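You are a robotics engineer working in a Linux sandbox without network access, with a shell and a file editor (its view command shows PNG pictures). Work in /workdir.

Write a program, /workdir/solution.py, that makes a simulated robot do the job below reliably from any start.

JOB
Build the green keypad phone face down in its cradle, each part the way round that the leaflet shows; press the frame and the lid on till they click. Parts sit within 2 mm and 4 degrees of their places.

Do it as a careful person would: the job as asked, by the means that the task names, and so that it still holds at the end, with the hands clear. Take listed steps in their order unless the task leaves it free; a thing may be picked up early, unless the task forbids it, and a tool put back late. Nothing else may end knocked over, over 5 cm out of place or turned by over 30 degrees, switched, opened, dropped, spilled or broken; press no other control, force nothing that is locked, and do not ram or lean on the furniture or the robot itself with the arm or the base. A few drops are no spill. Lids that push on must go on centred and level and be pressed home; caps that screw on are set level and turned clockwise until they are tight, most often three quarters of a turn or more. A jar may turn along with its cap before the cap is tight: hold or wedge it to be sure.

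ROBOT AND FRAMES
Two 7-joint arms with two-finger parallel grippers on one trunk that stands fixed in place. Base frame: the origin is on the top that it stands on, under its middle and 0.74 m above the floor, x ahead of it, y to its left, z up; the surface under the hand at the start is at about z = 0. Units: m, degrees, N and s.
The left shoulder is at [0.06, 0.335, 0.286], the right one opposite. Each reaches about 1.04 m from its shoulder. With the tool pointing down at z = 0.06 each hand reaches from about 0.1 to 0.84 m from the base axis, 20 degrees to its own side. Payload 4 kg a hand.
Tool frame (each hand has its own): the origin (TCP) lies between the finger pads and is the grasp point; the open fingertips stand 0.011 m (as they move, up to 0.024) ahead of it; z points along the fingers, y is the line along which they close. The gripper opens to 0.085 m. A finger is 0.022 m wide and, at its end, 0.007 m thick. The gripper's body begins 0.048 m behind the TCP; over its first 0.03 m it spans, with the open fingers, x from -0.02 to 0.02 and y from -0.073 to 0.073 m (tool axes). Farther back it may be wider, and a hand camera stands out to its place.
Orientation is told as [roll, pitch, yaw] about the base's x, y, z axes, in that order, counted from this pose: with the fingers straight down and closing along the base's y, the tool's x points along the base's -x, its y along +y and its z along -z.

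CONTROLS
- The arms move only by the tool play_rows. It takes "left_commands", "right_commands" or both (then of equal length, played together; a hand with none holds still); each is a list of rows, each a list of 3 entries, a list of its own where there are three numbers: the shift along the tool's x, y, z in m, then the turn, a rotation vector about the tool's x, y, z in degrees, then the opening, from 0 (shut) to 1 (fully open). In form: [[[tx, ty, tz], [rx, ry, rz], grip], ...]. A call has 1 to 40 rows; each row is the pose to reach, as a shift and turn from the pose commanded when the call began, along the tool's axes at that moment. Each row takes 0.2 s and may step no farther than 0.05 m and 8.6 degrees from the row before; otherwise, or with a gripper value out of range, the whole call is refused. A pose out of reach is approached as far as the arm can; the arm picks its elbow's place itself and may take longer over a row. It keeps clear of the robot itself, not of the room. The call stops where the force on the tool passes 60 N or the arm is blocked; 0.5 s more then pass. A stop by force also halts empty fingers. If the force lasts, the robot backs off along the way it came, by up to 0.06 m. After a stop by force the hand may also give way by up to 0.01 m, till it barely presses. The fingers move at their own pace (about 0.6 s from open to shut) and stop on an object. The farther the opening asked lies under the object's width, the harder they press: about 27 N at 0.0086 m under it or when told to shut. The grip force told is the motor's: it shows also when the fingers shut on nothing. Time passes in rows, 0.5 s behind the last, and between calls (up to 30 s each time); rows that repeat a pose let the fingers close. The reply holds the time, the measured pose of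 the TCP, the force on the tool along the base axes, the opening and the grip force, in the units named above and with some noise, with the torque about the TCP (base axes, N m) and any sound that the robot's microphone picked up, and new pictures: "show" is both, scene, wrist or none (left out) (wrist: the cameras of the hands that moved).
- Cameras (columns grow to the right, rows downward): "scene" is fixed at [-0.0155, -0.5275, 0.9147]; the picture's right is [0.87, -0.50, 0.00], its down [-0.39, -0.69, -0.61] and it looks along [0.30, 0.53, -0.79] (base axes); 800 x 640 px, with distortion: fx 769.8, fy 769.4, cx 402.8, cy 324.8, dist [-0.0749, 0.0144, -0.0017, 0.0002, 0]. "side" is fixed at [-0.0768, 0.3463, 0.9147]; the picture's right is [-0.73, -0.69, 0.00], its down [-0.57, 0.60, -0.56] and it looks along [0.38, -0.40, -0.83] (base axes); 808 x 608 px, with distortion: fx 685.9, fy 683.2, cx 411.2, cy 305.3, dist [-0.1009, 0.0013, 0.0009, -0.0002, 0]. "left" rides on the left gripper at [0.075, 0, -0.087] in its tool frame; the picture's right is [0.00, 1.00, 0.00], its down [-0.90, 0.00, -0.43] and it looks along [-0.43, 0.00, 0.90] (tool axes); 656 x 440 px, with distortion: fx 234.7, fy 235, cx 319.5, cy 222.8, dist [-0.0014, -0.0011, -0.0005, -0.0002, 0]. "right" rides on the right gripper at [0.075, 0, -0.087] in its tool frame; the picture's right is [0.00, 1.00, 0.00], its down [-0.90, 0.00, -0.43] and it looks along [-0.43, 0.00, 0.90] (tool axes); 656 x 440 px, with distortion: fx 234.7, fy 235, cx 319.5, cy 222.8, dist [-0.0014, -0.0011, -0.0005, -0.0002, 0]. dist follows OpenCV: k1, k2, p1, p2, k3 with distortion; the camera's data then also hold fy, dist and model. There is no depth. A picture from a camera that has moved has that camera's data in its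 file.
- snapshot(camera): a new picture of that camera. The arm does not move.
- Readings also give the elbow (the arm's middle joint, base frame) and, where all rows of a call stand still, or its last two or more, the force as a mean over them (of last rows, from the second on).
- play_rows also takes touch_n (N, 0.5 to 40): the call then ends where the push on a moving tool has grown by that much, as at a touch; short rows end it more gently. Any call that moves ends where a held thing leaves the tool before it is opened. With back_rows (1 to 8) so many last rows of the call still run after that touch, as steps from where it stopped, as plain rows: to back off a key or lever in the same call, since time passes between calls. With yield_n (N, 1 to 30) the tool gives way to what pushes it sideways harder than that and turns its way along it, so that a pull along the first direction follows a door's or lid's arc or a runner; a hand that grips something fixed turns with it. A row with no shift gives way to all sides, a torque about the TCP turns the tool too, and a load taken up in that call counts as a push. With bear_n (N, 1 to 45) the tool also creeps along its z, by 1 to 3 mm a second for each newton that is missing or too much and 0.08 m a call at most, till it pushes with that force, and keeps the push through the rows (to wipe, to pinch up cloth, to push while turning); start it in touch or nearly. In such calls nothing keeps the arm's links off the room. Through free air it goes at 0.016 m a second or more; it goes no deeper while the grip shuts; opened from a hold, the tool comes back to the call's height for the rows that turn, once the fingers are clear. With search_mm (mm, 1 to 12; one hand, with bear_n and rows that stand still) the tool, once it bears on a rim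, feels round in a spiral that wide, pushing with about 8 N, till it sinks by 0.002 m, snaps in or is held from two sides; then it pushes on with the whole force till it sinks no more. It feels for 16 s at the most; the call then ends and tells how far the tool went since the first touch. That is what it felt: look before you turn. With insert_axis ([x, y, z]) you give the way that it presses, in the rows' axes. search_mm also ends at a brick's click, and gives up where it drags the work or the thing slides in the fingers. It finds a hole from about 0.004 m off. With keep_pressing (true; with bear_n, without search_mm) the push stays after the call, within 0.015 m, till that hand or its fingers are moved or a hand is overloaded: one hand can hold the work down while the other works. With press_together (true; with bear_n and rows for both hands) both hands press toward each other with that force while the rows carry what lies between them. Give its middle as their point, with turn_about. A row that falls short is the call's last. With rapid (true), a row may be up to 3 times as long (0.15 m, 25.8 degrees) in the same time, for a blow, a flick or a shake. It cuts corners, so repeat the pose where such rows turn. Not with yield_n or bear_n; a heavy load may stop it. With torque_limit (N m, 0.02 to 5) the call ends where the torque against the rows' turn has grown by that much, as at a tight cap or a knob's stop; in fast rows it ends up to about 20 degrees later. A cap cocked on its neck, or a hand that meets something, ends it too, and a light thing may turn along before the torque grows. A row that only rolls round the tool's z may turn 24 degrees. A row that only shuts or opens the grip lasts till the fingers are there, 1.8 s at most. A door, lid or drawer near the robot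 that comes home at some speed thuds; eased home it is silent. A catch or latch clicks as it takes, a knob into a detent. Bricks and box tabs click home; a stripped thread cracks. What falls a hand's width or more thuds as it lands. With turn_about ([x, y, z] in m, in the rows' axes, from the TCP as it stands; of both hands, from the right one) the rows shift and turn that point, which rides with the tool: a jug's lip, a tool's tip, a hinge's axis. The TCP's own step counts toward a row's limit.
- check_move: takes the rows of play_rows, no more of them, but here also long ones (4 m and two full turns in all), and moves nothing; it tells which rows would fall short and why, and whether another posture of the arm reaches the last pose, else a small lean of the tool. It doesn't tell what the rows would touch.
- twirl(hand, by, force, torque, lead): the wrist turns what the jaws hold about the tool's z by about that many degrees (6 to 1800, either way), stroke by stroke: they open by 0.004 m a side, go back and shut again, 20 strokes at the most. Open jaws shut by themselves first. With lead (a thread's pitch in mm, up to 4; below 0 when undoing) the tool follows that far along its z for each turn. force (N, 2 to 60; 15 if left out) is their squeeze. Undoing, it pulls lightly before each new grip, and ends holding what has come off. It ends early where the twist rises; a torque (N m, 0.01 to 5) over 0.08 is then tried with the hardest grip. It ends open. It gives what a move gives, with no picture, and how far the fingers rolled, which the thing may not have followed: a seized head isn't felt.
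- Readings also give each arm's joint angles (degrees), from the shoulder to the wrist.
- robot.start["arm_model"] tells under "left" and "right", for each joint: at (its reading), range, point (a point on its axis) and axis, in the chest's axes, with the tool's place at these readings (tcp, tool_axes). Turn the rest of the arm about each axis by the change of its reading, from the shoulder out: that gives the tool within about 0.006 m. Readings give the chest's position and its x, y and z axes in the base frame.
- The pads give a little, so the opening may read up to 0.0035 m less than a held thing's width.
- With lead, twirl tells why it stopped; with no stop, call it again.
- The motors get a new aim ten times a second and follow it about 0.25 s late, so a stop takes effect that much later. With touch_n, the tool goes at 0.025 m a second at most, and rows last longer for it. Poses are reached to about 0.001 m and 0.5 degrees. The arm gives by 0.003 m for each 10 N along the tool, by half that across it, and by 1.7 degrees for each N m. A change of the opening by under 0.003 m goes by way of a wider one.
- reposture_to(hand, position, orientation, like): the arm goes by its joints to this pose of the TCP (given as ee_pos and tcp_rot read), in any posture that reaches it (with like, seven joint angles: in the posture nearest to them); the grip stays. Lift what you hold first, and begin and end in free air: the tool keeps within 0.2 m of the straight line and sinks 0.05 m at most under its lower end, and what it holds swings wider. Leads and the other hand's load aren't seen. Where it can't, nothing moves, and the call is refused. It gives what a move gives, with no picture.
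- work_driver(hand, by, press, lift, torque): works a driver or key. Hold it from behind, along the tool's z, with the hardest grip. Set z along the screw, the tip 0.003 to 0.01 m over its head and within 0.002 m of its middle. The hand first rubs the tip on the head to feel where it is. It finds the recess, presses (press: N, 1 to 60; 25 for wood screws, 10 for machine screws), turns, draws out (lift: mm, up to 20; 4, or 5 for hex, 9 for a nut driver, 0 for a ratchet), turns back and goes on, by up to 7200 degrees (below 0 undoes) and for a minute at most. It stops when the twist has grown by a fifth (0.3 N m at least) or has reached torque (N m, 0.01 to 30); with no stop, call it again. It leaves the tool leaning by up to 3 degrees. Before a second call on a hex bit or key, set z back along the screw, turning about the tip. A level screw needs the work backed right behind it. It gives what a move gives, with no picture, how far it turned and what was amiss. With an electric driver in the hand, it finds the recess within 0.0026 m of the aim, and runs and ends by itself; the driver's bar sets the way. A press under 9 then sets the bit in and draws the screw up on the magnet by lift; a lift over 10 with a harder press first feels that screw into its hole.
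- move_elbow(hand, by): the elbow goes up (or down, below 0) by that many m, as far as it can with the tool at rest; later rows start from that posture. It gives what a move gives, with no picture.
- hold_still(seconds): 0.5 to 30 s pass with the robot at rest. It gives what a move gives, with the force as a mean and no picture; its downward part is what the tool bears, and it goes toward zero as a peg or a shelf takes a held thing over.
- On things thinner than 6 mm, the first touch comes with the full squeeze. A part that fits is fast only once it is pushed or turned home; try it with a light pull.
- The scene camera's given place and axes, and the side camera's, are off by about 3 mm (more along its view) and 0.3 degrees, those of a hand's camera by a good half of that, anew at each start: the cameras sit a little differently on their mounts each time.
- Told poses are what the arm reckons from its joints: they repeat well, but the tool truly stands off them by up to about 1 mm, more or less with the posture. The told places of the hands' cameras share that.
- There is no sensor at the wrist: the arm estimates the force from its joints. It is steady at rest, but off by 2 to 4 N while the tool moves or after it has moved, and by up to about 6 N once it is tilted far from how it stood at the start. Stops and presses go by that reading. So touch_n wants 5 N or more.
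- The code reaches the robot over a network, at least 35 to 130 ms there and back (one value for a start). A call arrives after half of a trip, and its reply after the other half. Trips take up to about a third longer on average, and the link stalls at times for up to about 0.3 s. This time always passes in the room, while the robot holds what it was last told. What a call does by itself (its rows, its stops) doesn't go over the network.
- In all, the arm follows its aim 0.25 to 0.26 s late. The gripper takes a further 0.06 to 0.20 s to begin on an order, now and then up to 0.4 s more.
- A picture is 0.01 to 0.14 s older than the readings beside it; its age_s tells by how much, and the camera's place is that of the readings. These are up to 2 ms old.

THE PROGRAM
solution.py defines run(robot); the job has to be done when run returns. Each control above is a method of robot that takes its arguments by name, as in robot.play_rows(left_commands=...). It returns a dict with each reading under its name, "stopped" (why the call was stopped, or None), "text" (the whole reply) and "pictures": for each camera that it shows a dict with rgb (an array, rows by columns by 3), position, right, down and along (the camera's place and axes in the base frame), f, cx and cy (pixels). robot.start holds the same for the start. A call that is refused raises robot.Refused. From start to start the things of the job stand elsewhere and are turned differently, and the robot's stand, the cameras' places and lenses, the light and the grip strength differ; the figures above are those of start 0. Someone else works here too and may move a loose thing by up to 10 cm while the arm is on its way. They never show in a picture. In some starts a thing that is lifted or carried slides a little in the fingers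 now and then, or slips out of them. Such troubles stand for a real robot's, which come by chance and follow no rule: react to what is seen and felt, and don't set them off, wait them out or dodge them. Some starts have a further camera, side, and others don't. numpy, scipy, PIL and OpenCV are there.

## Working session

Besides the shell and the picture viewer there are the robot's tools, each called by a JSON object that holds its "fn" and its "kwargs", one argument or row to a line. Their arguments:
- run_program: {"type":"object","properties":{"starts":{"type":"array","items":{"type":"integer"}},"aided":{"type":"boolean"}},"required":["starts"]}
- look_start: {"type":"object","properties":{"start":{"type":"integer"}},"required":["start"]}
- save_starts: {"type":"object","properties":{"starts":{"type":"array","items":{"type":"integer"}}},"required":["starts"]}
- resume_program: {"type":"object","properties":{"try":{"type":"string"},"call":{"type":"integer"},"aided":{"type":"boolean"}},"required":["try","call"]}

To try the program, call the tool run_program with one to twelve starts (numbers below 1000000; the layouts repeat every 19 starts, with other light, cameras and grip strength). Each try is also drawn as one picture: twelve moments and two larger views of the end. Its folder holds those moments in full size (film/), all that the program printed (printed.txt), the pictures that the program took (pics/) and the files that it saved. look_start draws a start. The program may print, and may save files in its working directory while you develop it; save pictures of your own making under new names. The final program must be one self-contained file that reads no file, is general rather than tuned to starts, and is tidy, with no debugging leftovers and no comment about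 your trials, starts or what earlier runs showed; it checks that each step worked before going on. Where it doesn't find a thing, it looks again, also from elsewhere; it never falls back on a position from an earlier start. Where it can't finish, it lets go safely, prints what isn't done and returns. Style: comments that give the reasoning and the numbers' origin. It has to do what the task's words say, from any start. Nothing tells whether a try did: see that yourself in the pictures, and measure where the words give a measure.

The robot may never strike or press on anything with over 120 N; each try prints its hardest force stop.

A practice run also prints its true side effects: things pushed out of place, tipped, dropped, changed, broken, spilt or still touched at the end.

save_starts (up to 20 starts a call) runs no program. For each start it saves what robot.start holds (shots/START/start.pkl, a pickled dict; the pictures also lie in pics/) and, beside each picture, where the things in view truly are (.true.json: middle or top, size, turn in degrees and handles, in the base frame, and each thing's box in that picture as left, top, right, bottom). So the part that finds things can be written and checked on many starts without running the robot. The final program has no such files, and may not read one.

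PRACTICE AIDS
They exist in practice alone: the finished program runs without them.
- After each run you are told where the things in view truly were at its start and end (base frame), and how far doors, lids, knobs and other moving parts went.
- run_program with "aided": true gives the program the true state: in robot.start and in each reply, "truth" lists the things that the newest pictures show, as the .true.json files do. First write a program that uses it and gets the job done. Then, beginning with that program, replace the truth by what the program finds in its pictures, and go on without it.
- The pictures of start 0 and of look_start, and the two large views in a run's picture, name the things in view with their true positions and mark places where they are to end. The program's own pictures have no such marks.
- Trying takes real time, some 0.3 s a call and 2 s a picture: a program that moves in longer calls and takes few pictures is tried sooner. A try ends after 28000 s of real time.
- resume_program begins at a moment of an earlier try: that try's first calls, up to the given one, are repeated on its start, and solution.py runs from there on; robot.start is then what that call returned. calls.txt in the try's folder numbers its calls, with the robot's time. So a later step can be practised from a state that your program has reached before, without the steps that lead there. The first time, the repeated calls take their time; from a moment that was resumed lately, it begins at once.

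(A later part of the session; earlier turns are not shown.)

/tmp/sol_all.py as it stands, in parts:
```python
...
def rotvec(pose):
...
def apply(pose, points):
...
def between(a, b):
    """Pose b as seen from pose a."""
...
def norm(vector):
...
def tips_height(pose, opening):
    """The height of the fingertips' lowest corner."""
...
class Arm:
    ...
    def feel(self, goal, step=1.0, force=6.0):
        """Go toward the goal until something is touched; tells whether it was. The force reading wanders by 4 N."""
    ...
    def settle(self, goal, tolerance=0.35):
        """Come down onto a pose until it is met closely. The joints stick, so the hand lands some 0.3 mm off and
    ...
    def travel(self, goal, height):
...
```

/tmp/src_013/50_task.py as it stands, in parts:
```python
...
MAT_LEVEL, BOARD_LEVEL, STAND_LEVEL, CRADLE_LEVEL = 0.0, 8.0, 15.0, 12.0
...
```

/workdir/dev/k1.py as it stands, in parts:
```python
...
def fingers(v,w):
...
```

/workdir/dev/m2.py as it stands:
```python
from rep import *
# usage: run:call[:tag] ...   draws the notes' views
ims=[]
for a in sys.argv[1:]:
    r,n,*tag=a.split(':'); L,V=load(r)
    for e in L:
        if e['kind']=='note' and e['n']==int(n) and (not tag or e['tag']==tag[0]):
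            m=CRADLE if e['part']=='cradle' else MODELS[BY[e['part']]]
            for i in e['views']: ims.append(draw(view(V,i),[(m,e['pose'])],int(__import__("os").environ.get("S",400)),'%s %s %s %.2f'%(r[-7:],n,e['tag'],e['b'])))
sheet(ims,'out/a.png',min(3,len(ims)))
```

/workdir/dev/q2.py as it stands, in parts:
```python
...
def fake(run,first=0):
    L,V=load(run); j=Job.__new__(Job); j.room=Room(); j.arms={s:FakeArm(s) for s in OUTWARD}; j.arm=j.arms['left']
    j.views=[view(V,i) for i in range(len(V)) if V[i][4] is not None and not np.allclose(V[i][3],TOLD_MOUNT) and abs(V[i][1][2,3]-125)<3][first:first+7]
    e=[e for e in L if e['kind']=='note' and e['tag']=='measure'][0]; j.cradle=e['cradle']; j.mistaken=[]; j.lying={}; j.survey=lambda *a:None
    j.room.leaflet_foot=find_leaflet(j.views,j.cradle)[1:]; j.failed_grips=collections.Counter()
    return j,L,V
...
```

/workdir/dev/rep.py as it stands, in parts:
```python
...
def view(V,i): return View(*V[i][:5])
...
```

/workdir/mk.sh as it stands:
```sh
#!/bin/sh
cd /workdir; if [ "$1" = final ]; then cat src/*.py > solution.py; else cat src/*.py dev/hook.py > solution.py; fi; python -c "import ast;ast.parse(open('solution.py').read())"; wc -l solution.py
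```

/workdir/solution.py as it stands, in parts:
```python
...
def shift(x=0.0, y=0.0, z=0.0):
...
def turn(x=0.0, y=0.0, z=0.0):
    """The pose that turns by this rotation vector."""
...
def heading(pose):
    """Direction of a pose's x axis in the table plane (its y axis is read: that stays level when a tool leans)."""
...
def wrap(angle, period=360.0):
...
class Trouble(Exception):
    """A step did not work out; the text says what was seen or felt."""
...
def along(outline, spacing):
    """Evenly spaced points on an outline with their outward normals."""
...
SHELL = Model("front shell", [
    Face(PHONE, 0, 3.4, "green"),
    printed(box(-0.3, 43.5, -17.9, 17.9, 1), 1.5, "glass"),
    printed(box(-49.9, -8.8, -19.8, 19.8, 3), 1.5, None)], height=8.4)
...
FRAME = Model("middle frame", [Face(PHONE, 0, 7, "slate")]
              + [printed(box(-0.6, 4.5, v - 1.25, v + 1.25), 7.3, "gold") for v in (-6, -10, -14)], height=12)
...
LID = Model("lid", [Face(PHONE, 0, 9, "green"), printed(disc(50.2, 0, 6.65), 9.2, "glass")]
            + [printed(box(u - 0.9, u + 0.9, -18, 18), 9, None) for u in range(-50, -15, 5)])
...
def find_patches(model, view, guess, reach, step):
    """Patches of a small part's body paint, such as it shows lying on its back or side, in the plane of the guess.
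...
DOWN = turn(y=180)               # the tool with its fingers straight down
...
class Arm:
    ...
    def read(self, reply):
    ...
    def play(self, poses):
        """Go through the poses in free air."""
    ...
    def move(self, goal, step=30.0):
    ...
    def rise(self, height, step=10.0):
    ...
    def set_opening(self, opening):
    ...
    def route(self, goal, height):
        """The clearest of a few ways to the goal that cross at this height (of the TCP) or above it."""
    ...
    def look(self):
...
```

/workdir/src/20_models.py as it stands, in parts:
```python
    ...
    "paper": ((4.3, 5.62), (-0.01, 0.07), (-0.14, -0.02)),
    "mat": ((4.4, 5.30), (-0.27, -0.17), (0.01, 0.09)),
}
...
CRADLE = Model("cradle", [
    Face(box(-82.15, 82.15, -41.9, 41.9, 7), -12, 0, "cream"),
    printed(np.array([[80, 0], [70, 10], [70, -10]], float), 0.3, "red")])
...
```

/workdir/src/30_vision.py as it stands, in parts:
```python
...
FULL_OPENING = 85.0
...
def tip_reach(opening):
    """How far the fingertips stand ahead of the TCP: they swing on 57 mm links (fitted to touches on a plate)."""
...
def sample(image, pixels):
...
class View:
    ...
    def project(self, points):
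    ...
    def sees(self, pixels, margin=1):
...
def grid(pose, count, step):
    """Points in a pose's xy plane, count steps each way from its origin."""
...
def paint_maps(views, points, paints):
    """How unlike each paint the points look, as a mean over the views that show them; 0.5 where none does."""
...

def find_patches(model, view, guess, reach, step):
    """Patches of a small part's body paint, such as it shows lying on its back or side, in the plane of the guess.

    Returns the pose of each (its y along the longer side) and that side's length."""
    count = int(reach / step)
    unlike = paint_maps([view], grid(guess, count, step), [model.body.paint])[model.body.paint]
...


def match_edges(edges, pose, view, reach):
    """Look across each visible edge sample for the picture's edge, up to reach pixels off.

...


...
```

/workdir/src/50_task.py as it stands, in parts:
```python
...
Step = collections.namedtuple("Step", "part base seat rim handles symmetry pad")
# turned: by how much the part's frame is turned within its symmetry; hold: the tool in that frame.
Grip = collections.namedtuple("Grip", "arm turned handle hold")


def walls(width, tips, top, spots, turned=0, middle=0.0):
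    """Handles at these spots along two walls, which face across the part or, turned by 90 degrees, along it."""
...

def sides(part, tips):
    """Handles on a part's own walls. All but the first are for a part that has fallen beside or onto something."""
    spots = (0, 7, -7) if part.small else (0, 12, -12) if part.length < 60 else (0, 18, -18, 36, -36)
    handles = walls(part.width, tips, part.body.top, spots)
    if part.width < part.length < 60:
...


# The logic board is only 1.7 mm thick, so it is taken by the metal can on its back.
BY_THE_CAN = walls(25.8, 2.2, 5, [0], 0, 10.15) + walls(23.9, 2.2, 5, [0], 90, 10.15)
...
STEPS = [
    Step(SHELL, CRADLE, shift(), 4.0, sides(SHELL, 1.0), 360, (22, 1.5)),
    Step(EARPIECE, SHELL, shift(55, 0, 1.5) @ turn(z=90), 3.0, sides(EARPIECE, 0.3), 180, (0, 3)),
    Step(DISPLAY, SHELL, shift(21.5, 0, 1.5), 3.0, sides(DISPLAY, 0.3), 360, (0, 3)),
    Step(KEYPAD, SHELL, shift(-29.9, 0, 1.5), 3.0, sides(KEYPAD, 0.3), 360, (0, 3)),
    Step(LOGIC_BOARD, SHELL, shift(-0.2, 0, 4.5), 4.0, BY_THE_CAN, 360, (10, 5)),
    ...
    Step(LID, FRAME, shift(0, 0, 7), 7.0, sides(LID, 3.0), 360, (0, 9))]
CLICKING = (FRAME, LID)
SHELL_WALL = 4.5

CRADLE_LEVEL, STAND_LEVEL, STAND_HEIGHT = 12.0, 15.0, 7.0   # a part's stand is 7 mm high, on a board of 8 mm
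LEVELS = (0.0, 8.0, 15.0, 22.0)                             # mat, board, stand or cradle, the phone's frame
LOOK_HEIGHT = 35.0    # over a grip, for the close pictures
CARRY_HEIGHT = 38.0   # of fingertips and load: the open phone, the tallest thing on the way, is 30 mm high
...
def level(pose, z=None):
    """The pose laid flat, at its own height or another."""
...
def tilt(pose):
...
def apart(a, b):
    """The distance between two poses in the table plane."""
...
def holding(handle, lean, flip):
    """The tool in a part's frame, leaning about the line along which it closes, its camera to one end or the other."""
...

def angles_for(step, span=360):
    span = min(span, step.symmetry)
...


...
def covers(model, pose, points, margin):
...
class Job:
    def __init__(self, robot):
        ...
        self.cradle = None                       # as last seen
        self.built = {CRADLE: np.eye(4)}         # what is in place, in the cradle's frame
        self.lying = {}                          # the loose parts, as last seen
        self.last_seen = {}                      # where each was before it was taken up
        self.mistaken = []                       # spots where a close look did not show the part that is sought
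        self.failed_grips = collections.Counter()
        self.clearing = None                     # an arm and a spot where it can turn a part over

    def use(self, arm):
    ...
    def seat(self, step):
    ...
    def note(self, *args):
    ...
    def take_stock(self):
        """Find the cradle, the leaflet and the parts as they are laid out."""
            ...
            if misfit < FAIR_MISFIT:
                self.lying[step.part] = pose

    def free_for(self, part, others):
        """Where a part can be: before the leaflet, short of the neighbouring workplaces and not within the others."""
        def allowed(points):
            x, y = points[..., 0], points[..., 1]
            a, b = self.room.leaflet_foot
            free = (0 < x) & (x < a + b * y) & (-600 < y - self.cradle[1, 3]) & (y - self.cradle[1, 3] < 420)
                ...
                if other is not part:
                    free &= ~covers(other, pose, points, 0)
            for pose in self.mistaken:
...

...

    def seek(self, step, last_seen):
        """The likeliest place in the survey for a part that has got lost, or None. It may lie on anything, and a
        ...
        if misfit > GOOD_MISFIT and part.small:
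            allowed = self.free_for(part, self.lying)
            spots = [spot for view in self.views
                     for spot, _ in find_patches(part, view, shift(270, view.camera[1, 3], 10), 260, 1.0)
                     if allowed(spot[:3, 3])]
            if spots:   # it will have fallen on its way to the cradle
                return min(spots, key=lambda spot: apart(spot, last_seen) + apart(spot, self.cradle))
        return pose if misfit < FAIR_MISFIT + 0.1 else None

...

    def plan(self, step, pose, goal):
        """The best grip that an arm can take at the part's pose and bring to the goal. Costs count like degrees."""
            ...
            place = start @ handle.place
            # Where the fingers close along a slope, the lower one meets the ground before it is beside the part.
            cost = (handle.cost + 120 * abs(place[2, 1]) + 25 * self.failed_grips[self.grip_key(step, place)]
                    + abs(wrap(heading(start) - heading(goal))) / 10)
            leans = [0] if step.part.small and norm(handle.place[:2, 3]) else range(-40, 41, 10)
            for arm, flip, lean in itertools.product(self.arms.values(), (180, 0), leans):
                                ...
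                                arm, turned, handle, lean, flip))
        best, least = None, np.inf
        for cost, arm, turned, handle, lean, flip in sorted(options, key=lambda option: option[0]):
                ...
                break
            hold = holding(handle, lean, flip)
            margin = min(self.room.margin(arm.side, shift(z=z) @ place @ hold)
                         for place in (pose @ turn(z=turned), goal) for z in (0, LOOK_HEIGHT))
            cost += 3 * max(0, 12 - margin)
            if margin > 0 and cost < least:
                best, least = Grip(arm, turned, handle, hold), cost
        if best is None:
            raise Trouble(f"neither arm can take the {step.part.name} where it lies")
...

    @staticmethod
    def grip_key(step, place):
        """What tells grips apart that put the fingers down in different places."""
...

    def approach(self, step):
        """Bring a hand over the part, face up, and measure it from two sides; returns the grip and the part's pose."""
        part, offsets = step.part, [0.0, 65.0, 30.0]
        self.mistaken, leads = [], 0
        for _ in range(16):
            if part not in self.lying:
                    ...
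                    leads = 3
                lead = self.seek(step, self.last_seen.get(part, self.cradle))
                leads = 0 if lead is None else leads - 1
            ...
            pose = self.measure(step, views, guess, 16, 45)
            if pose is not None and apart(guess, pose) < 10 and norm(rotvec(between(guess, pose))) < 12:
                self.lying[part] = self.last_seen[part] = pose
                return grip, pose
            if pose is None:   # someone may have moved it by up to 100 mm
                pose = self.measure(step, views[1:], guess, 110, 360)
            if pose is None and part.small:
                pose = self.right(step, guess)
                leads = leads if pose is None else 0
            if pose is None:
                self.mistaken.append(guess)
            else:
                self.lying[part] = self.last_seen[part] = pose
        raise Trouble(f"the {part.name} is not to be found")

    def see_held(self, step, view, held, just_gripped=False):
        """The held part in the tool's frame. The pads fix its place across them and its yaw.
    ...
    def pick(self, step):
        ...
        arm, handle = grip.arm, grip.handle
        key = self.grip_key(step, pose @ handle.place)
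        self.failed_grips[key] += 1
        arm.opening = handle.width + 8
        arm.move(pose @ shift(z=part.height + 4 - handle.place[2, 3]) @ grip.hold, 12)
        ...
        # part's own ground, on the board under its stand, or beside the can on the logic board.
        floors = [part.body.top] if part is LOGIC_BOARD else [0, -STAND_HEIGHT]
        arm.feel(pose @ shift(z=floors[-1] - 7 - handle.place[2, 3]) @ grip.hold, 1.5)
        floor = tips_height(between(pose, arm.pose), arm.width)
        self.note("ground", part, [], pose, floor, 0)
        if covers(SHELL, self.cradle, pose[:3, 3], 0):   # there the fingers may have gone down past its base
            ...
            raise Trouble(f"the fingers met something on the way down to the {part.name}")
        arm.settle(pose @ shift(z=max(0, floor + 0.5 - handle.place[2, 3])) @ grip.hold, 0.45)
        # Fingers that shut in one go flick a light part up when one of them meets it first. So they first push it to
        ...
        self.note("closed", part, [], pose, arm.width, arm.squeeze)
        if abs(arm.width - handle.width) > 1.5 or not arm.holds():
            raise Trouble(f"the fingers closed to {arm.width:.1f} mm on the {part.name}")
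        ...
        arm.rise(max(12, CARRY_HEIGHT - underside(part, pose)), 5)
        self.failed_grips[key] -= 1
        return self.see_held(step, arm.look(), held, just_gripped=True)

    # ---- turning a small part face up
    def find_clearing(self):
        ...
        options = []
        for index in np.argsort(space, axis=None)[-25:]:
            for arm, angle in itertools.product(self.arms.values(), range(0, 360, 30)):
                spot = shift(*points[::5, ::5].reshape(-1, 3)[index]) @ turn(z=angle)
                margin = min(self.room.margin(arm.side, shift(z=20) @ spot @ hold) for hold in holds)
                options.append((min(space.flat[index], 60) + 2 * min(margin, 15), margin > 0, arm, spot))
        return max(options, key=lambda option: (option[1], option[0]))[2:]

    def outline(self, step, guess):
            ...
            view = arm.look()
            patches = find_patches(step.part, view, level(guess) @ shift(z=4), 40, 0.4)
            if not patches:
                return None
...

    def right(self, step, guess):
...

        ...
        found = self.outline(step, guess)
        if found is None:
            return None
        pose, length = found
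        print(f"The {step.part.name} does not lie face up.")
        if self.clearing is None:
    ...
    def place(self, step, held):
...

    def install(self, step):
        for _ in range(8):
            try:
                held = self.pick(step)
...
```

View /workdir/out/a.png

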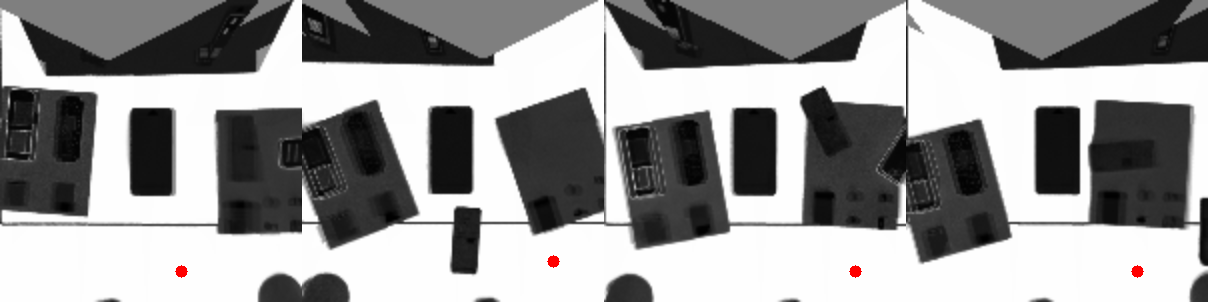

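```bash
cd /workdir && python - <<'EOF'
p='src/50_task.py'; s=open(p).read()
def rep(a,b):
    global s
    assert s.count(a)==1,(s.count(a),a)
    s=s.replace(a,b)
rep("""        self.last_seen = {}                      # where each was before it was taken up
        self.mistaken = []                       # spots where a close look did not show the part that is sought
        self.failed_grips = collections.Counter()
""","""        self.last_seen = None                    # of the part in hand: where it was before it was taken up,
        self.mistaken = []                       # spots where a close look did not show it,
        self.failed_grips = []                   # and the places of handles that did not hold
""")
rep("def free_for(self, part, others):","def free_for(self, part, others, margin=0):")
rep("free &= ~covers(other, pose, points, 0)","free &= ~covers(other, pose, points, margin)")
rep("def seek(self, step, last_seen):","def seek(self, step):")
rep("allowed = self.free_for(part, self.lying)\n","allowed = self.free_for(part, self.lying, 6)\n")
rep("apart(spot, last_seen) + apart","apart(spot, self.last_seen) + apart")
rep("self.seek(step, self.last_seen.get(part, self.cradle))","self.seek(step)")
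s=s.replace("self.last_seen[part]","self.last_seen")
rep("""            # Where the fingers close along a slope, the lower one meets the ground before it is beside the part.
            cost = (handle.cost + 120 * abs(place[2, 1]) + 25 * self.failed_grips[self.grip_key(step, place)]
                    + abs(wrap(heading(start) - heading(goal))) / 10)
""","""            failures = sum(apart(place, failed) < 4 and abs(wrap(heading(place) - heading(failed), 180)) < 20
                           for failed in self.failed_grips)
            # Where the fingers close along a slope, the lower one meets the ground before it is beside the part.
            cost = handle.cost + 120 * abs(place[2, 1]) + 25 * failures + abs(wrap(heading(start) - heading(goal))) / 10
""")
a=s.index("    @staticmethod\n    def grip_key"); b=s.index("    def approach(")
s=s[:a]+s[b:]
rep("""        part, offsets = step.part, [0.0, 65.0, 30.0]
        self.mistaken, leads = [], 0
""","""        part, offsets, leads = step.part, [0.0, 65.0, 30.0], 0
""")
rep("""        raise Trouble(f"the {part.name} is not to be found")""","""        self.mistaken = []
        raise Trouble(f"the {part.name} is not to be found")""")
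rep("""        key = self.grip_key(step, pose @ handle.place)
        self.failed_grips[key] += 1
        arm.opening = handle.width + 8""","""        self.failed_grips.append(pose @ handle.place)
        arm.opening = handle.width + 8""")
rep("""        key = self.grip_key(step, pose @ handle.place)
        self.failed_grips[key] += 1
""","""        self.failed_grips.append(pose @ handle.place)
""")
s=s.replace("self.failed_grips[key] -= 1","self.failed_grips.pop()")
rep("""        for index in np.argsort(space, axis=None)[-25:]:
            for arm, angle in itertools.product(self.arms.values(), range(0, 360, 30)):
                spot = shift(*points[::5, ::5].reshape(-1, 3)[index]) @ turn(z=angle)
                margin = min(self.room.margin(arm.side, shift(z=20) @ spot @ hold) for hold in holds)
                options.append((min(space.flat[index], 60) + 2 * min(margin, 15), margin > 0, arm, spot))
        return max(options, key=lambda option: (option[1], option[0]))[2:]
""","""        # The leaning fingers need 36 mm of bare mat all round.
        for point in points[::5, ::5][space >= min(36, 0.8 * space.max())]:
            for arm, angle in itertools.product(self.arms.values(), range(0, 360, 45)):
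                spot = shift(*point) @ turn(z=angle)
                margin = min(self.room.margin(arm.side, shift(z=40) @ spot @ hold) for hold in holds)
                options.append((min(margin, 35) - apart(spot, self.cradle) / 10, arm, spot))
        return max(options, key=lambda option: option[0])[1:]
""")
rep("""            patches = find_patches(step.part, view, level(guess) @ shift(z=4), 40, 0.4)
""","""            allowed = self.free_for(step.part, self.lying)
            patches = [patch for patch in find_patches(step.part, view, level(guess) @ shift(z=4), 40, 0.4)
                       if allowed(patch[0][:3, 3])]
""")
rep("""        if found is None:
            return None
        pose, length = found
""","""        if found is None or sum(apart(found[0], failed) < 15 for failed in self.failed_grips) >= 4:
            return None
        pose, length = found
""")
rep("""    def install(self, step):
""","""    def install(self, step):
        self.last_seen, self.mistaken, self.failed_grips = self.lying.get(step.part, self.cradle), [], []
""")
open(p,'w').write(s)
EOF
cat > dev/x_drop.py <<'EOF'

# ---- experiment: drop every part once on its way
_place=Job.place; _install=Job.install; _done=set(); _rng=[None]
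def _p(job,step,held):
    arm=job.arm
    if _rng[0] is None: _rng[0]=np.random.default_rng(int(abs(_rob.start['left_joint angles'][0])*10+abs(_rob.start['right_joint angles'][3])*1000))
    g=_rng[0]
    if step.part not in _done and DROP(step):
        _done.add(step.part)
        over=shift(z=step.rim+10)@job.seat(step)@np.linalg.inv(held)
        poses=arm.route(over,arm.aim[2,3]); k=int(g.integers(max(1,len(poses)//4),len(poses)))
        arm.play(poses[:k])
        if step.part.small:
            p=shift(z=8)@arm.aim@turn(y=-g.uniform(20,45))
            if job.room.margin(arm.side,p)>0: arm.move(p)
        arm.set_opening(arm.width+5); arm.look()
        job.note('drop',step.part,[],arm.pose@held,0,0)
        raise Trouble('dropped '+step.part.name)
    _place(job,step,held)
def _i(job,step):
    try: _install(job,step)
    except Trouble as t:
        print('GAVE UP',t)
        if step.part in (SHELL,FRAME): raise
Job.place=_p; Job.install=_i
DROP=lambda step:True
EOF
sed -i 's/j.failed_grips=collections.Counter()/j.failed_grips=[]/' dev/q2.py; python dev/q2.py | grep start; ./mk.sh; cat dev/x_drop.py >> solution.py
```

```text
018_start9 left [351.0 -149.0 0.0] 45.00000000000001 2.9372830390930176
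018_start2 left [308.0 -2.0 0.0] -0.0 2.3316407203674316
018_start3 left [471.0 41.0 0.0] 89.99999999999999 2.61100697517395
014_start5 left [348.0 62.0 0.0] 45.00000000000001 2.725576162338257
1383 solution.py
```

{"fn": "run_program", "kwargs": {
  "starts": [3],
  "aided": true
}}

```text
start 3: the program ran to its end; ended at 161 s after 133 calls; force stops 0; side effects: none; picture: runs/019_start3/film.png
truly, at the start (base frame, m): front shell middle [0.331, 0.298, 0.019], turned -80.0 degrees; rubber keypad middle [0.208, 0.276, 0.017], turned -80.0 degrees; small display middle [0.224, 0.184, 0.017], turned -80.0 degrees; earpiece middle [0.225, -0.113, 0.017], turned -94.0 degrees; logic board middle [0.347, 0.205, 0.017], turned -80.0 degrees; round loudspeaker middle [0.27, -0.116, 0.018], turned -94.0 degrees; square camera middle [0.266, -0.172, 0.018], turned -94.0 degrees; vibration motor middle [0.222, -0.169, 0.018], turned -94.0 degrees; slim battery middle [0.249, -0.053, 0.018], turned -94.0 degrees; middle frame middle [0.407, -0.06, 0.014], turned -64.0 degrees; battery lid middle [0.355, -0.217, 0.012], turned 56.0 degrees; front parts board middle [0.295, 0.244, 0.008], turned -80.0 degrees; keypad phone leaflet middle [0.617, 0.096, 0.133], turned -87.0 degrees; rear parts board middle [0.325, -0.116, 0.008], turned -94.0 degrees; red scrap tray middle [0.31, 0.545, 0.011], turned -90.0 degrees
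truly, at the end (base frame, m): front shell middle [0.355, 0.155, 0.013], turned -83.0 degrees; rubber keypad middle [0.208, 0.276, 0.017], turned -80.0 degrees; small display middle [0.224, 0.184, 0.017], turned -80.0 degrees; earpiece middle [0.225, -0.113, 0.017], turned -94.0 degrees; logic board middle [0.347, 0.205, 0.017], turned -80.0 degrees; round loudspeaker middle [0.27, -0.116, 0.018], turned -94.0 degrees; square camera middle [0.266, -0.172, 0.018], turned -94.0 degrees; vibration motor middle [0.222, -0.169, 0.018], turned -94.0 degrees; slim battery middle [0.249, -0.053, 0.018], turned -94.0 degrees; middle frame middle [0.407, -0.06, 0.014], turned -64.0 degrees; battery lid middle [0.355, -0.217, 0.012], turned 56.0 degrees; front parts board middle [0.295, 0.244, 0.008], turned -80.0 degrees; keypad phone leaflet middle [0.617, 0.096, 0.133], turned -87.0 degrees; orange phone cover middle [0.35, 0.7, 0.031], turned -90.0 degrees; camera rest middle [0.3, 0.84, 0.008], turned -90.0 degrees; rear parts board middle [0.325, -0.116, 0.008], turned -94.0 degrees
Trying again: dropped front shell.
Trying again: the fingers met something on the way down to the front shell.
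Trying again: the fingers met something on the way down to the front shell.
Trying again: the fingers met something on the way down to the front shell.
Trying again: the fingers met something on the way down to the front shell.
Trying again: the fingers met something on the way down to the front shell.
Trying again: the fingers met something on the way down to the front shell.
Trying again: the fingers met something on the way down to the front shell.
GAVE UP the front shell could not be put in
Not done: the front shell could not be put in
calls 133 t 161.0
```

```bash
cd /workdir && python dev/rep.py 019_start3 measure ground drop | head -12; rm -f out/a.png; N=$(python dev/rep.py 019_start3 last | sed -n 3p | cut -d' ' -f1); S=450 python dev/m2.py 019_start3:$N:last 019_start3:$((N-2)):measure
```

```text
== 019_start3
25 l measure  shell 0.02 0.73 [-0.2 0.3 -0.1 -0.7 -0.4 0.1] z 15-24 t0
28 l ground   shell -6.91 0.00 [0.0 0.3 0.1 -0.6 -0.4 0.1] z 15-23 t0
37 l drop     shell 0.00 0.00 [2.0 -3.2 38.8 0.3 -0.5 -4.1] z 0-25 t19
68 r measure  shell 0.13 0.81 [0.0 1.0 8.4 16.8 -0.0 0.8] z 0-25 t19
72 r measure  shell 0.14 0.84 [0.5 0.8 8.8 17.2 0.5 0.7] z 0-25 t19
75 r ground   shell 13.28 0.00 [0.4 1.0 9.2 17.4 0.5 0.8] z 0-25 t19
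81 r measure  shell 0.17 0.80 [0.3 1.1 8.9 17.0 0.3 0.7] z 0-25 t19
84 r ground   shell 13.90 0.00 [0.3 0.8 8.9 17.1 0.2 0.8] z 0-25 t19
91 r measure  shell 0.11 0.89 [0.4 1.1 8.7 16.7 0.0 0.7] z 0-25 t19
94 r ground   shell 13.46 0.00 [0.1 0.9 9.1 16.7 0.1 0.7] z 0-25 t19
100 r measure  shell 0.18 0.77 [0.6 0.7 8.8 17.1 0.5 0.8] z 0-25 t19
```

View /workdir/out/a.png

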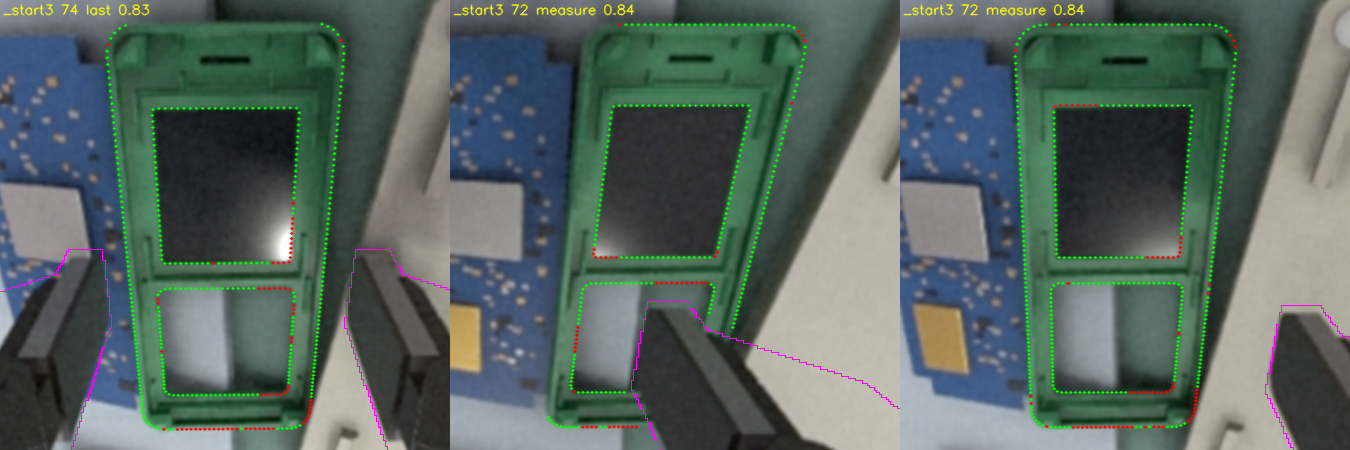

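```bash
cd /workdir && cat > dev/q3.py <<'EOF'
from q2 import *
rows=[]
for run in ('018_start9','018_start2','018_start3','014_start5','013_start0','016_start8'):
    j,L,V=fake(run); T=V[8][5]
    for v in j.views:
        for n in ('front parts board','rear parts board'):
            if n not in T: continue
            t=T[n]; P=shift(*np.array(t['centre'][:2])*1000,8)@turn(z=t['yaw']); pts=grid(P,10,8.).reshape(-1,3)
            px=v.project(pts); ok=v.sees(px)
            if ok.sum()>200:
                c=np.array([sample(ch,px[None][:,ok])[0] for ch in v.colour]).T; c=c[(c[:,2]>0.02)&(c[:,2]<0.25)&(c[:,1]>-0.14)&(c[:,0]>4.6)]
                rows.append(np.percentile(c,[5,50,95],axis=0))
    print(run,T['front parts board']['size'],T['rear parts board']['size'])
rows=np.array(rows); np.set_printoptions(formatter={'float':lambda x:'%.3f'%x}); print(rows[:,0].min(0),rows[:,1].min(0),rows[:,1].max(0),rows[:,2].max(0))
EOF
python dev/q3.py
```

```text
018_start9 [0.19, 0.24, 0.015] [0.19, 0.24, 0.015]
018_start2 [0.19, 0.24, 0.015] [0.19, 0.24, 0.015]
018_start3 [0.19, 0.24, 0.015] [0.19, 0.24, 0.015]
014_start5 [0.19, 0.24, 0.015] [0.19, 0.24, 0.015]
013_start0 [0.19, 0.24, 0.015] [0.19, 0.24, 0.015]
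016_start8 [0.19, 0.24, 0.015] [0.19, 0.24, 0.015]
[4.619 -0.104 0.044] [5.053 -0.067 0.071] [5.271 -0.043 0.091] [5.446 -0.025 0.197]
```

```bash
cd /workdir && python - <<'EOF'
def rep(a,b):
    global s
    assert s.count(a)==1,(s.count(a),a)
    s=s.replace(a,b)
p='src/20_models.py'; s=open(p).read()
rep('''    "mat": (''','''    "board": ((4.6, 5.50), (-0.085, -0.025), (0.05, 0.15)),
    "mat": (''')
open(p,'w').write(s)

p='src/30_vision.py'; s=open(p).read()
a=s.index("def find_patches("); b=s.index("def match_edges(")
s=s[:a]+'''def find_patches(views, paint, plane, reach, step):
    """Compact patches of a paint in a pose's xy plane: the pose of each (its y along the longer side) and its sides."""
    count = int(reach / step)
    unlike = paint_maps(views, grid(plane, count, step), [paint])[paint]
    mask = cv2.morphologyEx((unlike < 0.4).astype(np.uint8), cv2.MORPH_OPEN, np.ones((int(0.5 / step) * 2 + 3,) * 2))
    for contour in cv2.findContours(mask.T.copy(), cv2.RETR_EXTERNAL, cv2.CHAIN_APPROX_NONE)[0]:
        middle, sides, angle = cv2.minAreaRect(contour)
        if cv2.contourArea(cv2.convexHull(contour)) > 0.6 * sides[0] * sides[1]:
            place = shift(*(np.array(middle) - count) * step) @ turn(z=angle + 90 * (sides[0] > sides[1]))
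            yield plane @ place, *(np.sort(sides) + 1) * step


def find_tumbled(part, view, plane, reach, step):
    """Pose and length of each patch of a small part's body paint, such as it shows lying on its back or side: no
    smaller than its smallest face and, seen at a slant, not much over its largest."""
    return [(pose, long) for pose, short, long in find_patches([view], part.body.paint, plane, reach, step)
            if 0.7 * part.width < long < 1.3 * part.length + 4 and 2 < short < part.width + part.height + 2]


'''+s[b:]
s=s.replace("np.ones((int(0.5 / step) * 2 + 3,) * 2))","np.ones((3, 3)))")
open(p,'w').write(s)

p='src/50_task.py'; s=open(p).read()
rep("find_patches(part, view, shift(270, view.camera[1, 3], 10), 260, 1.0)","find_tumbled(part, view, shift(270, view.camera[1, 3], 10), 260, 0.8)")
rep("find_patches(step.part, view, level(guess) @ shift(z=4), 40, 0.4)","find_tumbled(step.part, view, level(guess) @ shift(z=4), 40, 0.4)")
rep('''# turned: by how much the part's frame is turned within its symmetry; hold: the tool in that frame.
Grip = collections.namedtuple("Grip", "arm turned handle hold")
''','''# turned: by how much the part's frame is turned within its symmetry; hold: the tool in that frame;
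# opening: of the fingers on their way down.
Grip = collections.namedtuple("Grip", "arm turned handle hold opening")
# Something that fingers may come down on: its size about a pose, which lies on its top.
Block = collections.namedtuple("Block", "length width")
''')
rep('''def angles_for(''','''def levelled(handle, pose, share):
    """The handle of a sloping part, rolled toward the level about its lower wall by this share of the slope."""
    slope = np.degrees(np.arcsin((pose @ handle.place)[2, 1]))
    lower = shift(y=-np.sign(slope) * handle.width / 2)
    return handle._replace(place=handle.place @ lower @ turn(x=-slope * share) @ np.linalg.inv(lower),
                           cost=handle.cost + abs(slope) * (0.5 + share))


def lifted(grip, pose, height):
    """The tool at this height over its grip on a part at this pose."""
    return shift(*(pose @ grip.handle.place)[:3, 2] * height) @ pose @ grip.hold


def finger_points(opening):
    """Points on the fingers' ends and outsides in the tool's frame, with 1 mm to spare."""
    half, tip = opening / 2, tip_reach(opening)
    return np.array([(x, side * (half + out), tip - up) for x in (-12, -6, 0, 6, 12) for side in (1, -1)
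                     for out, up in ((0, 0), (8, 0), (11, 8), (17, 18), (25, 30))])


def angles_for(''')
rep("""        self.built = {""","""        self.furniture = []                      # the boards and stands as blocks with their poses
        self.built = {""")
rep("""                self.lying[step.part] = pose

    def free_for""","""                self.lying[step.part] = pose
        boards = find_patches(self.views, "board", level(self.cradle, BOARD_LEVEL), 560, 2.0)
        self.furniture = [(Block(short, long), pose) for pose, short, long in boards if 150 < short < long < 280]
        self.furniture += [(Block(part.length - 2, part.width - 2), pose) for part, pose in self.lying.items()
                           if part not in CLICKING]

    def free_for""")
rep("CRADLE_LEVEL, STAND_LEVEL, STAND_HEIGHT = 12.0, 15.0, 7.0   # a part's stand is 7 mm high, on a board of 8 mm\nLEVELS = (0.0, 8.0, 15.0, 22.0)                             # mat, board, stand or cradle, the phone's frame",
    "BOARD_LEVEL, CRADLE_LEVEL, STAND_LEVEL = 8.0, 12.0, 15.0   # of their tops, over the mat\nLEVELS = (0.0, BOARD_LEVEL, STAND_LEVEL, 22.0)             # where a part may come to lie; the last is the phone")
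rep("[0, -STAND_HEIGHT]","[0, BOARD_LEVEL - STAND_LEVEL]")
a=s.index("    def plan("); b=s.index("        best, least = None")
s=s[:a]+'''    def hindrance(self, part, points):
        """How deep these points reach into the mat or anything known on it, this part aside."""
        things = {**self.lying, **{thing: self.cradle @ pose for thing, pose in self.built.items()}}
        blocks = [(thing, pose @ shift(z=thing.body.top)) for thing, pose in things.items() if thing is not part]
        depths = [0.0, -points[:, 2].min()]
        for block, top in blocks + self.furniture:
            depths += list(-apply(np.linalg.inv(top), points[covers(block, top, points, 0)])[:, 2])
        return max(depths)

    def plan(self, step, pose, goal):
        """The best grip that an arm can take at the part's pose and bring to the goal. Costs count like degrees."""
        options = []
        shares = (0, 0.5, 1) if tilt(pose) > 5 else (0,)
        for turned, handle, share in itertools.product(np.arange(0, 360, step.symmetry or 30), step.handles, shares):
            start = pose @ turn(z=turned)
            handle = levelled(handle, start, share)
            place = start @ handle.place
            failures = sum(apart(place, failed) < 4 and norm(np.cross(place[:3, 1], failed[:3, 1])) < 0.08
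                           for failed in self.failed_grips)
            cost = handle.cost + 25 * failures + abs(wrap(heading(start) - heading(goal))) / 10
            leans = [0] if step.part.small and norm(handle.place[:2, 3]) else range(-40, 41, 10)
            for arm, flip, lean in itertools.product(self.arms.values(), (180, 0), leans):
                # Upright fingers hold best, and the camera sees best from the upper side of a lean.
                awkward = abs(lean) * (2 if step.part.height < 6.5 else 1) + 15 * (lean * (flip - 90) > 0)
                options.append((cost + awkward + 3 * (flip == 0) + 4 * (arm is not self.arm),
                                arm, turned, handle, lean, flip))
'''+s[b:]
rep('''            hold = holding(handle, lean, flip)
            margin = min(self.room.margin(arm.side, shift(z=z) @ place @ hold)
                         for place in (pose @ turn(z=turned), goal) for z in (0, LOOK_HEIGHT))
            cost += 3 * max(0, 12 - margin)
            if margin > 0 and cost < least:
                best, least = Grip(arm, turned, handle, hold), cost
''','''            start, hold = pose @ turn(z=turned), holding(handle, lean, flip)
            # A millimetre of hindrance may be an error of the pictures; each further one costs pad on the walls.
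            hindered, opening = min((12 * max(0, self.hindrance(step.part, apply(start @ hold, finger_points(opening))) - 1)
                                     + extra, opening) for opening, extra in ((handle.width + 8, 0), (handle.width + 4.5, 5)))
            if cost + hindered < least:
                margin = min(self.room.margin(arm.side, shift(z=z) @ place @ hold)
                             for place in (start, goal) for z in (0, LOOK_HEIGHT))
                cost += hindered + 3 * max(0, 12 - margin)
                if margin > 0 and cost < least:
                    best, least = Grip(arm, turned, handle, hold, opening), cost
''')
rep("""            if pose is not None and apart(guess, pose) < 10 and norm(rotvec(between(guess, pose))) < 12:
                self.lying[part] = self.last_seen = pose
                return grip, pose
""","""            if pose is not None and apart(guess, pose) < 10 and norm(rotvec(between(guess, pose))) < 12:
                self.lying[part] = self.last_seen = pose
                grip = self.plan(step, pose, self.seat(step))   # the close look may have shown a better one
                pose = pose @ turn(z=grip.turned)
                self.use(grip.arm)
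                grip.arm.opening = FULL_OPENING
                over = shift(z=LOOK_HEIGHT) @ pose @ grip.hold
                grip.arm.travel(over, CARRY_HEIGHT + 30 if apart(over, grip.arm.aim) > 20 else 0)
                return grip, pose
""")
rep("""        arm.opening = handle.width + 8
        arm.move(pose @ shift(z=part.height + 4 - handle.place[2, 3]) @ grip.hold, 12)
""","""        arm.opening = handle.width + 8
        # High enough for the fingers to be over whatever stands beside the part.
        lift = max(part.height + 4 - handle.place[2, 3],
                   self.hindrance(part, apply(pose @ grip.hold, finger_points(arm.opening + 4))) + 3)
        arm.move(lifted(grip, pose, lift), 12)
""")
rep("""        arm.feel(pose @ shift(z=floors[-1] - 7 - handle.place[2, 3]) @ grip.hold, 1.5)
        floor = tips_height(between(pose, arm.pose), arm.width)
""","""        if grip.opening != arm.opening:
            arm.set_opening(grip.opening)
        arm.move(lifted(grip, pose, lift))
        arm.feel(lifted(grip, pose, floors[-1] - 7 - handle.place[2, 3]), 1.5)
        floor = tips_height(between(pose @ handle.place, arm.pose), arm.width) + handle.place[2, 3]
""")
rep("arm.settle(pose @ shift(z=max(0, floor + 0.5 - handle.place[2, 3])) @ grip.hold, 0.45)","arm.settle(lifted(grip, pose, max(0, floor + 0.5 - handle.place[2, 3])), 0.45)")
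rep("if abs(arm.width - handle.width) > 1.5 or","if abs(arm.width - handle.width) > 2 or")
rep("""        return self.see_held(step, arm.look(), held, just_gripped=True)
""","""        return self.see_held(step, arm.look(), held, just_gripped=True)
""")
open(p,'w').write(s)
EOF
cat > dev/q4.py <<'EOF'
from q2 import *
for run in ('019_start3','018_start9','018_start2','014_start5'):
    j,L,V=fake(run); j.built={CRADLE:np.eye(4)}; j.cradle=None; t=time.time(); j.take_stock(); T=V[8][5]
    print(run,'%.1fs'%(time.time()-t),[(np.round(b).tolist(),np.round(p[:2,3]).tolist(),round(heading(p))) for b,p in j.furniture[:-9]],[(T[n]['centre'][:2],T[n]['yaw']) for n in ('front parts board','rear parts board')])
    if run[:3]=='019':
        e=[e for e in L if e['kind']=='note' and e['tag']=='last'][2]
        for k in range(4):
            t=time.time(); g=j.plan(STEPS[0],e['pose'],j.seat(STEPS[0])); pl=e['pose']@g.handle.place
            print('  ',g.arm.side,g.handle.place[:3,3],rotvec(g.handle.place),g.opening,'%.1f'%j.hindrance(SHELL,apply(e['pose']@g.hold,finger_points(g.opening))),'%.1fs'%(time.time()-t)); j.failed_grips.append(pl)
    else:
        out=[]
        for st in STEPS:
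            pose=j.lying[st.part]; g=j.plan(st,pose,j.cradle@(shift(z=4.5) if st.base is FRAME else np.eye(4))@st.seat)
            out.append('%s%d/%d'%(g.arm.side[0],g.handle.cost,g.opening-g.handle.width)); del j.lying[st.part]
        print('  ',out)
EOF
python dev/q4.py
```

```text
019_start3 8.3s [([195.0, 242.0], [295.0, 243.0], 100), ([193.0, 242.0], [324.0, -115.0], 87)] [([0.295, 0.244], -80.0), ([0.325, -0.116], -94.0)]
   left [36.0 0.0 1.0] [0.0 0.0 0.0] 58.5 5.5 0.5s
   left [36.0 -0.3 -3.0] [-8.5 0.0 0.0] 58.5 5.6 0.5s
   left [36.0 0.0 1.0] [0.0 0.0 0.0] 58.5 5.5 0.6s
   left [36.0 -0.3 -3.0] [-8.5 0.0 0.0] 58.5 5.6 0.6s
018_start9 8.2s [([194.0, 242.0], [350.0, 141.0], 86), ([195.0, 242.0], [312.0, -295.0], 91)] [([0.35, 0.142], -94.0), ([0.312, -0.297], -89.0)]
   ['l0/8', 'l0/8', 'l0/8', 'l0/8', 'l0/7', 'l0/8', 'l3/8', 'l0/8', 'l0/8', 'l0/8', 'r0/8']
018_start2 8.0s [([194.0, 241.0], [303.0, 275.0], 111), ([192.0, 242.0], [328.0, -134.0], 108)] [([0.303, 0.276], -69.0), ([0.328, -0.135], -71.0)]
   ['l0/8', 'l0/8', 'r0/8', 'r0/8', 'l0/7', 'l0/8', 'l0/8', 'l0/8', 'l0/8', 'l0/8', 'l0/8']
014_start5 8.3s [([194.0, 241.0], [271.0, 193.0], 105), ([193.0, 242.0], [323.0, -184.0], 87)] [([0.271, 0.194], -75.0), ([0.323, -0.186], -93.0)]
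   ['l0/8', 'l0/8', 'l0/8', 'r0/8', 'l0/7', 'l0/8', 'l0/8', 'l0/8', 'l0/8', 'l0/8', 'l9/8']
```

```bash
cd /workdir && cat > dev/q5.py <<'EOF'
from q2 import *
j,L,V=fake('019_start3'); j.built={CRADLE:np.eye(4)}; j.cradle=None; j.take_stock()
e=[e for e in L if e['kind']=='note' and e['tag']=='last'][2]; pose=e['pose']; print(pose[:3,3],heading(pose),tilt(pose), j.cradle[:3,3],heading(j.cradle))
for h in STEPS[0].handles:
  for sh in (0,.5,1):
    hh=levelled(h,pose,sh); P=apply(pose@holding(hh,0,180),finger_points(58.5)); out={'mat':round(-P[:,2].min(),1)}
    things={**j.lying,CRADLE:j.cradle}
    for b,top in [(t,p@shift(z=t.body.top)) for t,p in things.items() if t is not SHELL]+j.furniture:
        d=-apply(np.linalg.inv(top),P[covers(b,top,P,0)])[:,2]
        if len(d) and d.max()>0: out[getattr(b,'name',str(round(b.length)))]=round(d.max(),1)
    print(h.place[0,3],sh,{k:float(v) for k,v in out.items()})
print([(round(e['a'],1)) for e in L if e['kind']=='note' and e['tag']=='ground'])
print([np.round(between(e['pose'],e['tool'])[0,3]) for e in L if e['kind']=='note' and e['tag']=='ground'])
EOF
python dev/q5.py
```

```text
[355.2 155.8 8.9] 7.7693573598310826 17.090852965447862 [351.0 81.0 12.0] -0.0
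0.0 0 {'mat': 0.2, 'cradle': 12.2}
0.0 0.5 {'mat': -1.3, 'logic board': 5.5, 'cradle': 10.7, '119': 3.8}
0.0 1 {'mat': -2.8, 'logic board': 13.9, 'cradle': 9.2, '195': 5.2, '119': 12.2}
18.0 0 {'mat': 0.2, 'cradle': 12.2}
18.0 0.5 {'mat': -1.3, 'logic board': 5.5, 'cradle': 10.7, '119': 3.8}
18.0 1 {'mat': -2.8, 'logic board': 13.9, 'cradle': 9.2, '195': 5.2, '119': 12.2}
-18.0 0 {'mat': 0.2, 'cradle': 12.2}
-18.0 0.5 {'mat': -1.3, 'logic board': 5.5, 'cradle': 10.7, '119': 3.8}
-18.0 1 {'mat': -2.9, 'logic board': 13.8, 'cradle': 9.1, '195': 5.1, '119': 12.1}
36.0 0 {'mat': 0.3, 'cradle': 5.5}
36.0 0.5 {'mat': -1.2, 'logic board': 5.6, 'cradle': 3.3, '119': 3.9}
36.0 1 {'mat': -2.8, 'logic board': 13.9, 'cradle': 1.2, '195': 5.2, '119': 12.2}
-36.0 0 {'mat': 0.1, 'cradle': 12.1}
-36.0 0.5 {'mat': -1.4, 'logic board': 5.4, 'cradle': 10.6, '119': 3.7}
-36.0 1 {'mat': -2.9, 'logic board': 13.8, 'cradle': 9.1, '195': 5.1, '119': 12.1}
[np.float64(-6.9), np.float64(13.3), np.float64(13.9), np.float64(13.5), np.float64(13.9), np.float64(13.9), np.float64(13.9), np.float64(14.0)]
[np.float64(-0.0), np.float64(0.0), np.float64(17.0), np.float64(-18.0), np.float64(36.0), np.float64(-36.0), np.float64(0.0), np.float64(18.0)]
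```

```bash
cd /workdir && python - <<'EOF'
def rep(a,b):
    global s
    assert s.count(a)==1,(s.count(a),a)
    s=s.replace(a,b)
p='src/50_task.py'; s=open(p).read()
rep('''def sides(part, tips):''','''def sides(part, tips, top=None):''')
rep('''(0, 18, -18, 36, -36)
    handles = walls(part.width, tips, part.body.top, spots)''','''(0, 16, -16, 32, -32, 48, -48)
    handles = walls(part.width, tips, top or part.body.top, spots)''')
rep("sides(SHELL, 1.0)","sides(SHELL, 1.0, SHELL_WALL)")
rep("CLICKING = (FRAME, LID)\nSHELL_WALL = 4.5\n","CLICKING = (FRAME, LID)\n")
rep("# The logic board is only","SHELL_WALL = 4.5   # its height; only the posts at the corners stand higher\n# The logic board is only")
rep('''def lifted(''','''def handles_at(step, pose):
    """The handles of a part at this pose. On a slope the fingers may need to stand more upright than the part."""
    return [levelled(handle, pose, share) for handle in step.handles
            for share in ((0, 0.5, 1) if tilt(pose) > 5 else (0,))]


def lifted(''')
rep('''        options = []
        shares = (0, 0.5, 1) if tilt(pose) > 5 else (0,)
        for turned, handle, share in itertools.product(np.arange(0, 360, step.symmetry or 30), step.handles, shares):
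            start = pose @ turn(z=turned)
            handle = levelled(handle, start, share)
''','''        options = []
        for turned, handle in [(turned, handle) for turned in np.arange(0, 360, step.symmetry or 30)
                               for handle in handles_at(step, pose @ turn(z=turned))]:
            start = pose @ turn(z=turned)
''')
rep('''    def approach(self, step):''','''    def cramp(self, step, pose):
        """The hindrance to the fingers at the freest handle of a part at this pose."""
        return min(self.hindrance(step.part, apply(pose @ holding(handle, 0, 0), finger_points(handle.width + 4.5)))
                   for handle in handles_at(step, pose))

    def shove(self, step, pose):
        """Push a part that has fallen among other things to where the fingers have more room, with the shut fingers
        against the middle of one of its sides. Returns about where it is then, or None if there is no such way."""
        part, options = step.part, []
        body = np.pad(along(part.body.outline, 5)[0], ((0, 0), (0, 1)))
        sunk, allowed = self.hindrance(part, apply(pose, body)), self.free_for(part, {})
        for angle, flip in itertools.product((0, 90, 180, 270), (90, -90)):
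            side = level(pose @ turn(z=angle) @ shift(-(part.width if angle % 180 else part.length) / 2))
            start = side @ shift(-12, 0, 0.7 + tip_reach(0)) @ turn(z=flip) @ DOWN
            for distance in range(10, 121, 10):
                push = shift(*side[:3, 0] * distance)
                pushers = [apply(place, finger_points(0)) for place in (start, push @ start)]
                lift = self.hindrance(part, np.vstack(pushers))
                arms = [arm for arm in self.arms.values()
                        if min(self.room.margin(arm.side, place) for place in (start, push @ start)) > 0]
                moved = apply(push @ pose, body)
                if (not arms or lift > part.body.top - 2 or self.hindrance(part, moved) > sunk + 2
                        or not allowed(moved + (30, 0, 0)).all()):
                    break
                cost = 12 * max(1, self.cramp(step, push @ pose)) + abs(distance - 20) / 5
                options.append((cost, self.arm if self.arm in arms else arms[0], shift(z=lift) @ start, push))
        if not options:
            return None
        _, arm, start, push = min(options, key=lambda option: option[0])
        print(f"The {part.name} leaves no room for the fingers.")
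        self.use(arm)
        arm.opening = 0.0
        arm.travel(shift(z=20) @ start, CARRY_HEIGHT + 30)
        if arm.feel(start, 1.5):
            arm.rise(1.5)
        reach = norm(push[:3, 3])
        arm.feel(shift(*push[:3, 3] * (1 + 5 / reach)) @ arm.aim, 3.5, 12.0)   # the fingers start 5 mm off the side
        self.note("shoved", part, [], push @ pose, reach, 0)
        arm.rise(CARRY_HEIGHT - tips_height(arm.aim, 0))
        self.failed_grips = []
        return push @ pose

    def approach(self, step):''')
rep('''                self.lying[part] = self.last_seen = pose
                grip = self.plan(step, pose, self.seat(step))   # the close''','''                self.lying[part] = self.last_seen = pose
                stuck = self.cramp(step, pose) > 2.5 + 2 * shoves or len(self.failed_grips) > 2
                if stuck and not covers(SHELL, self.cradle, pose[:3, 3], 0):
                    moved = self.shove(step, pose)
                    if moved is not None:
                        self.lying[part], shoves = moved, shoves + 1
                        continue
                grip = self.plan(step, pose, self.seat(step))   # the close''')
rep("part, offsets, leads = step.part, [0.0, 65.0, 30.0], 0","part, offsets, leads, shoves = step.part, [0.0, 65.0, 30.0], 0, 0")
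open(p,'w').write(s)
EOF
./mk.sh; cat dev/x_drop.py >> solution.py
```

```text
1491 solution.py
```

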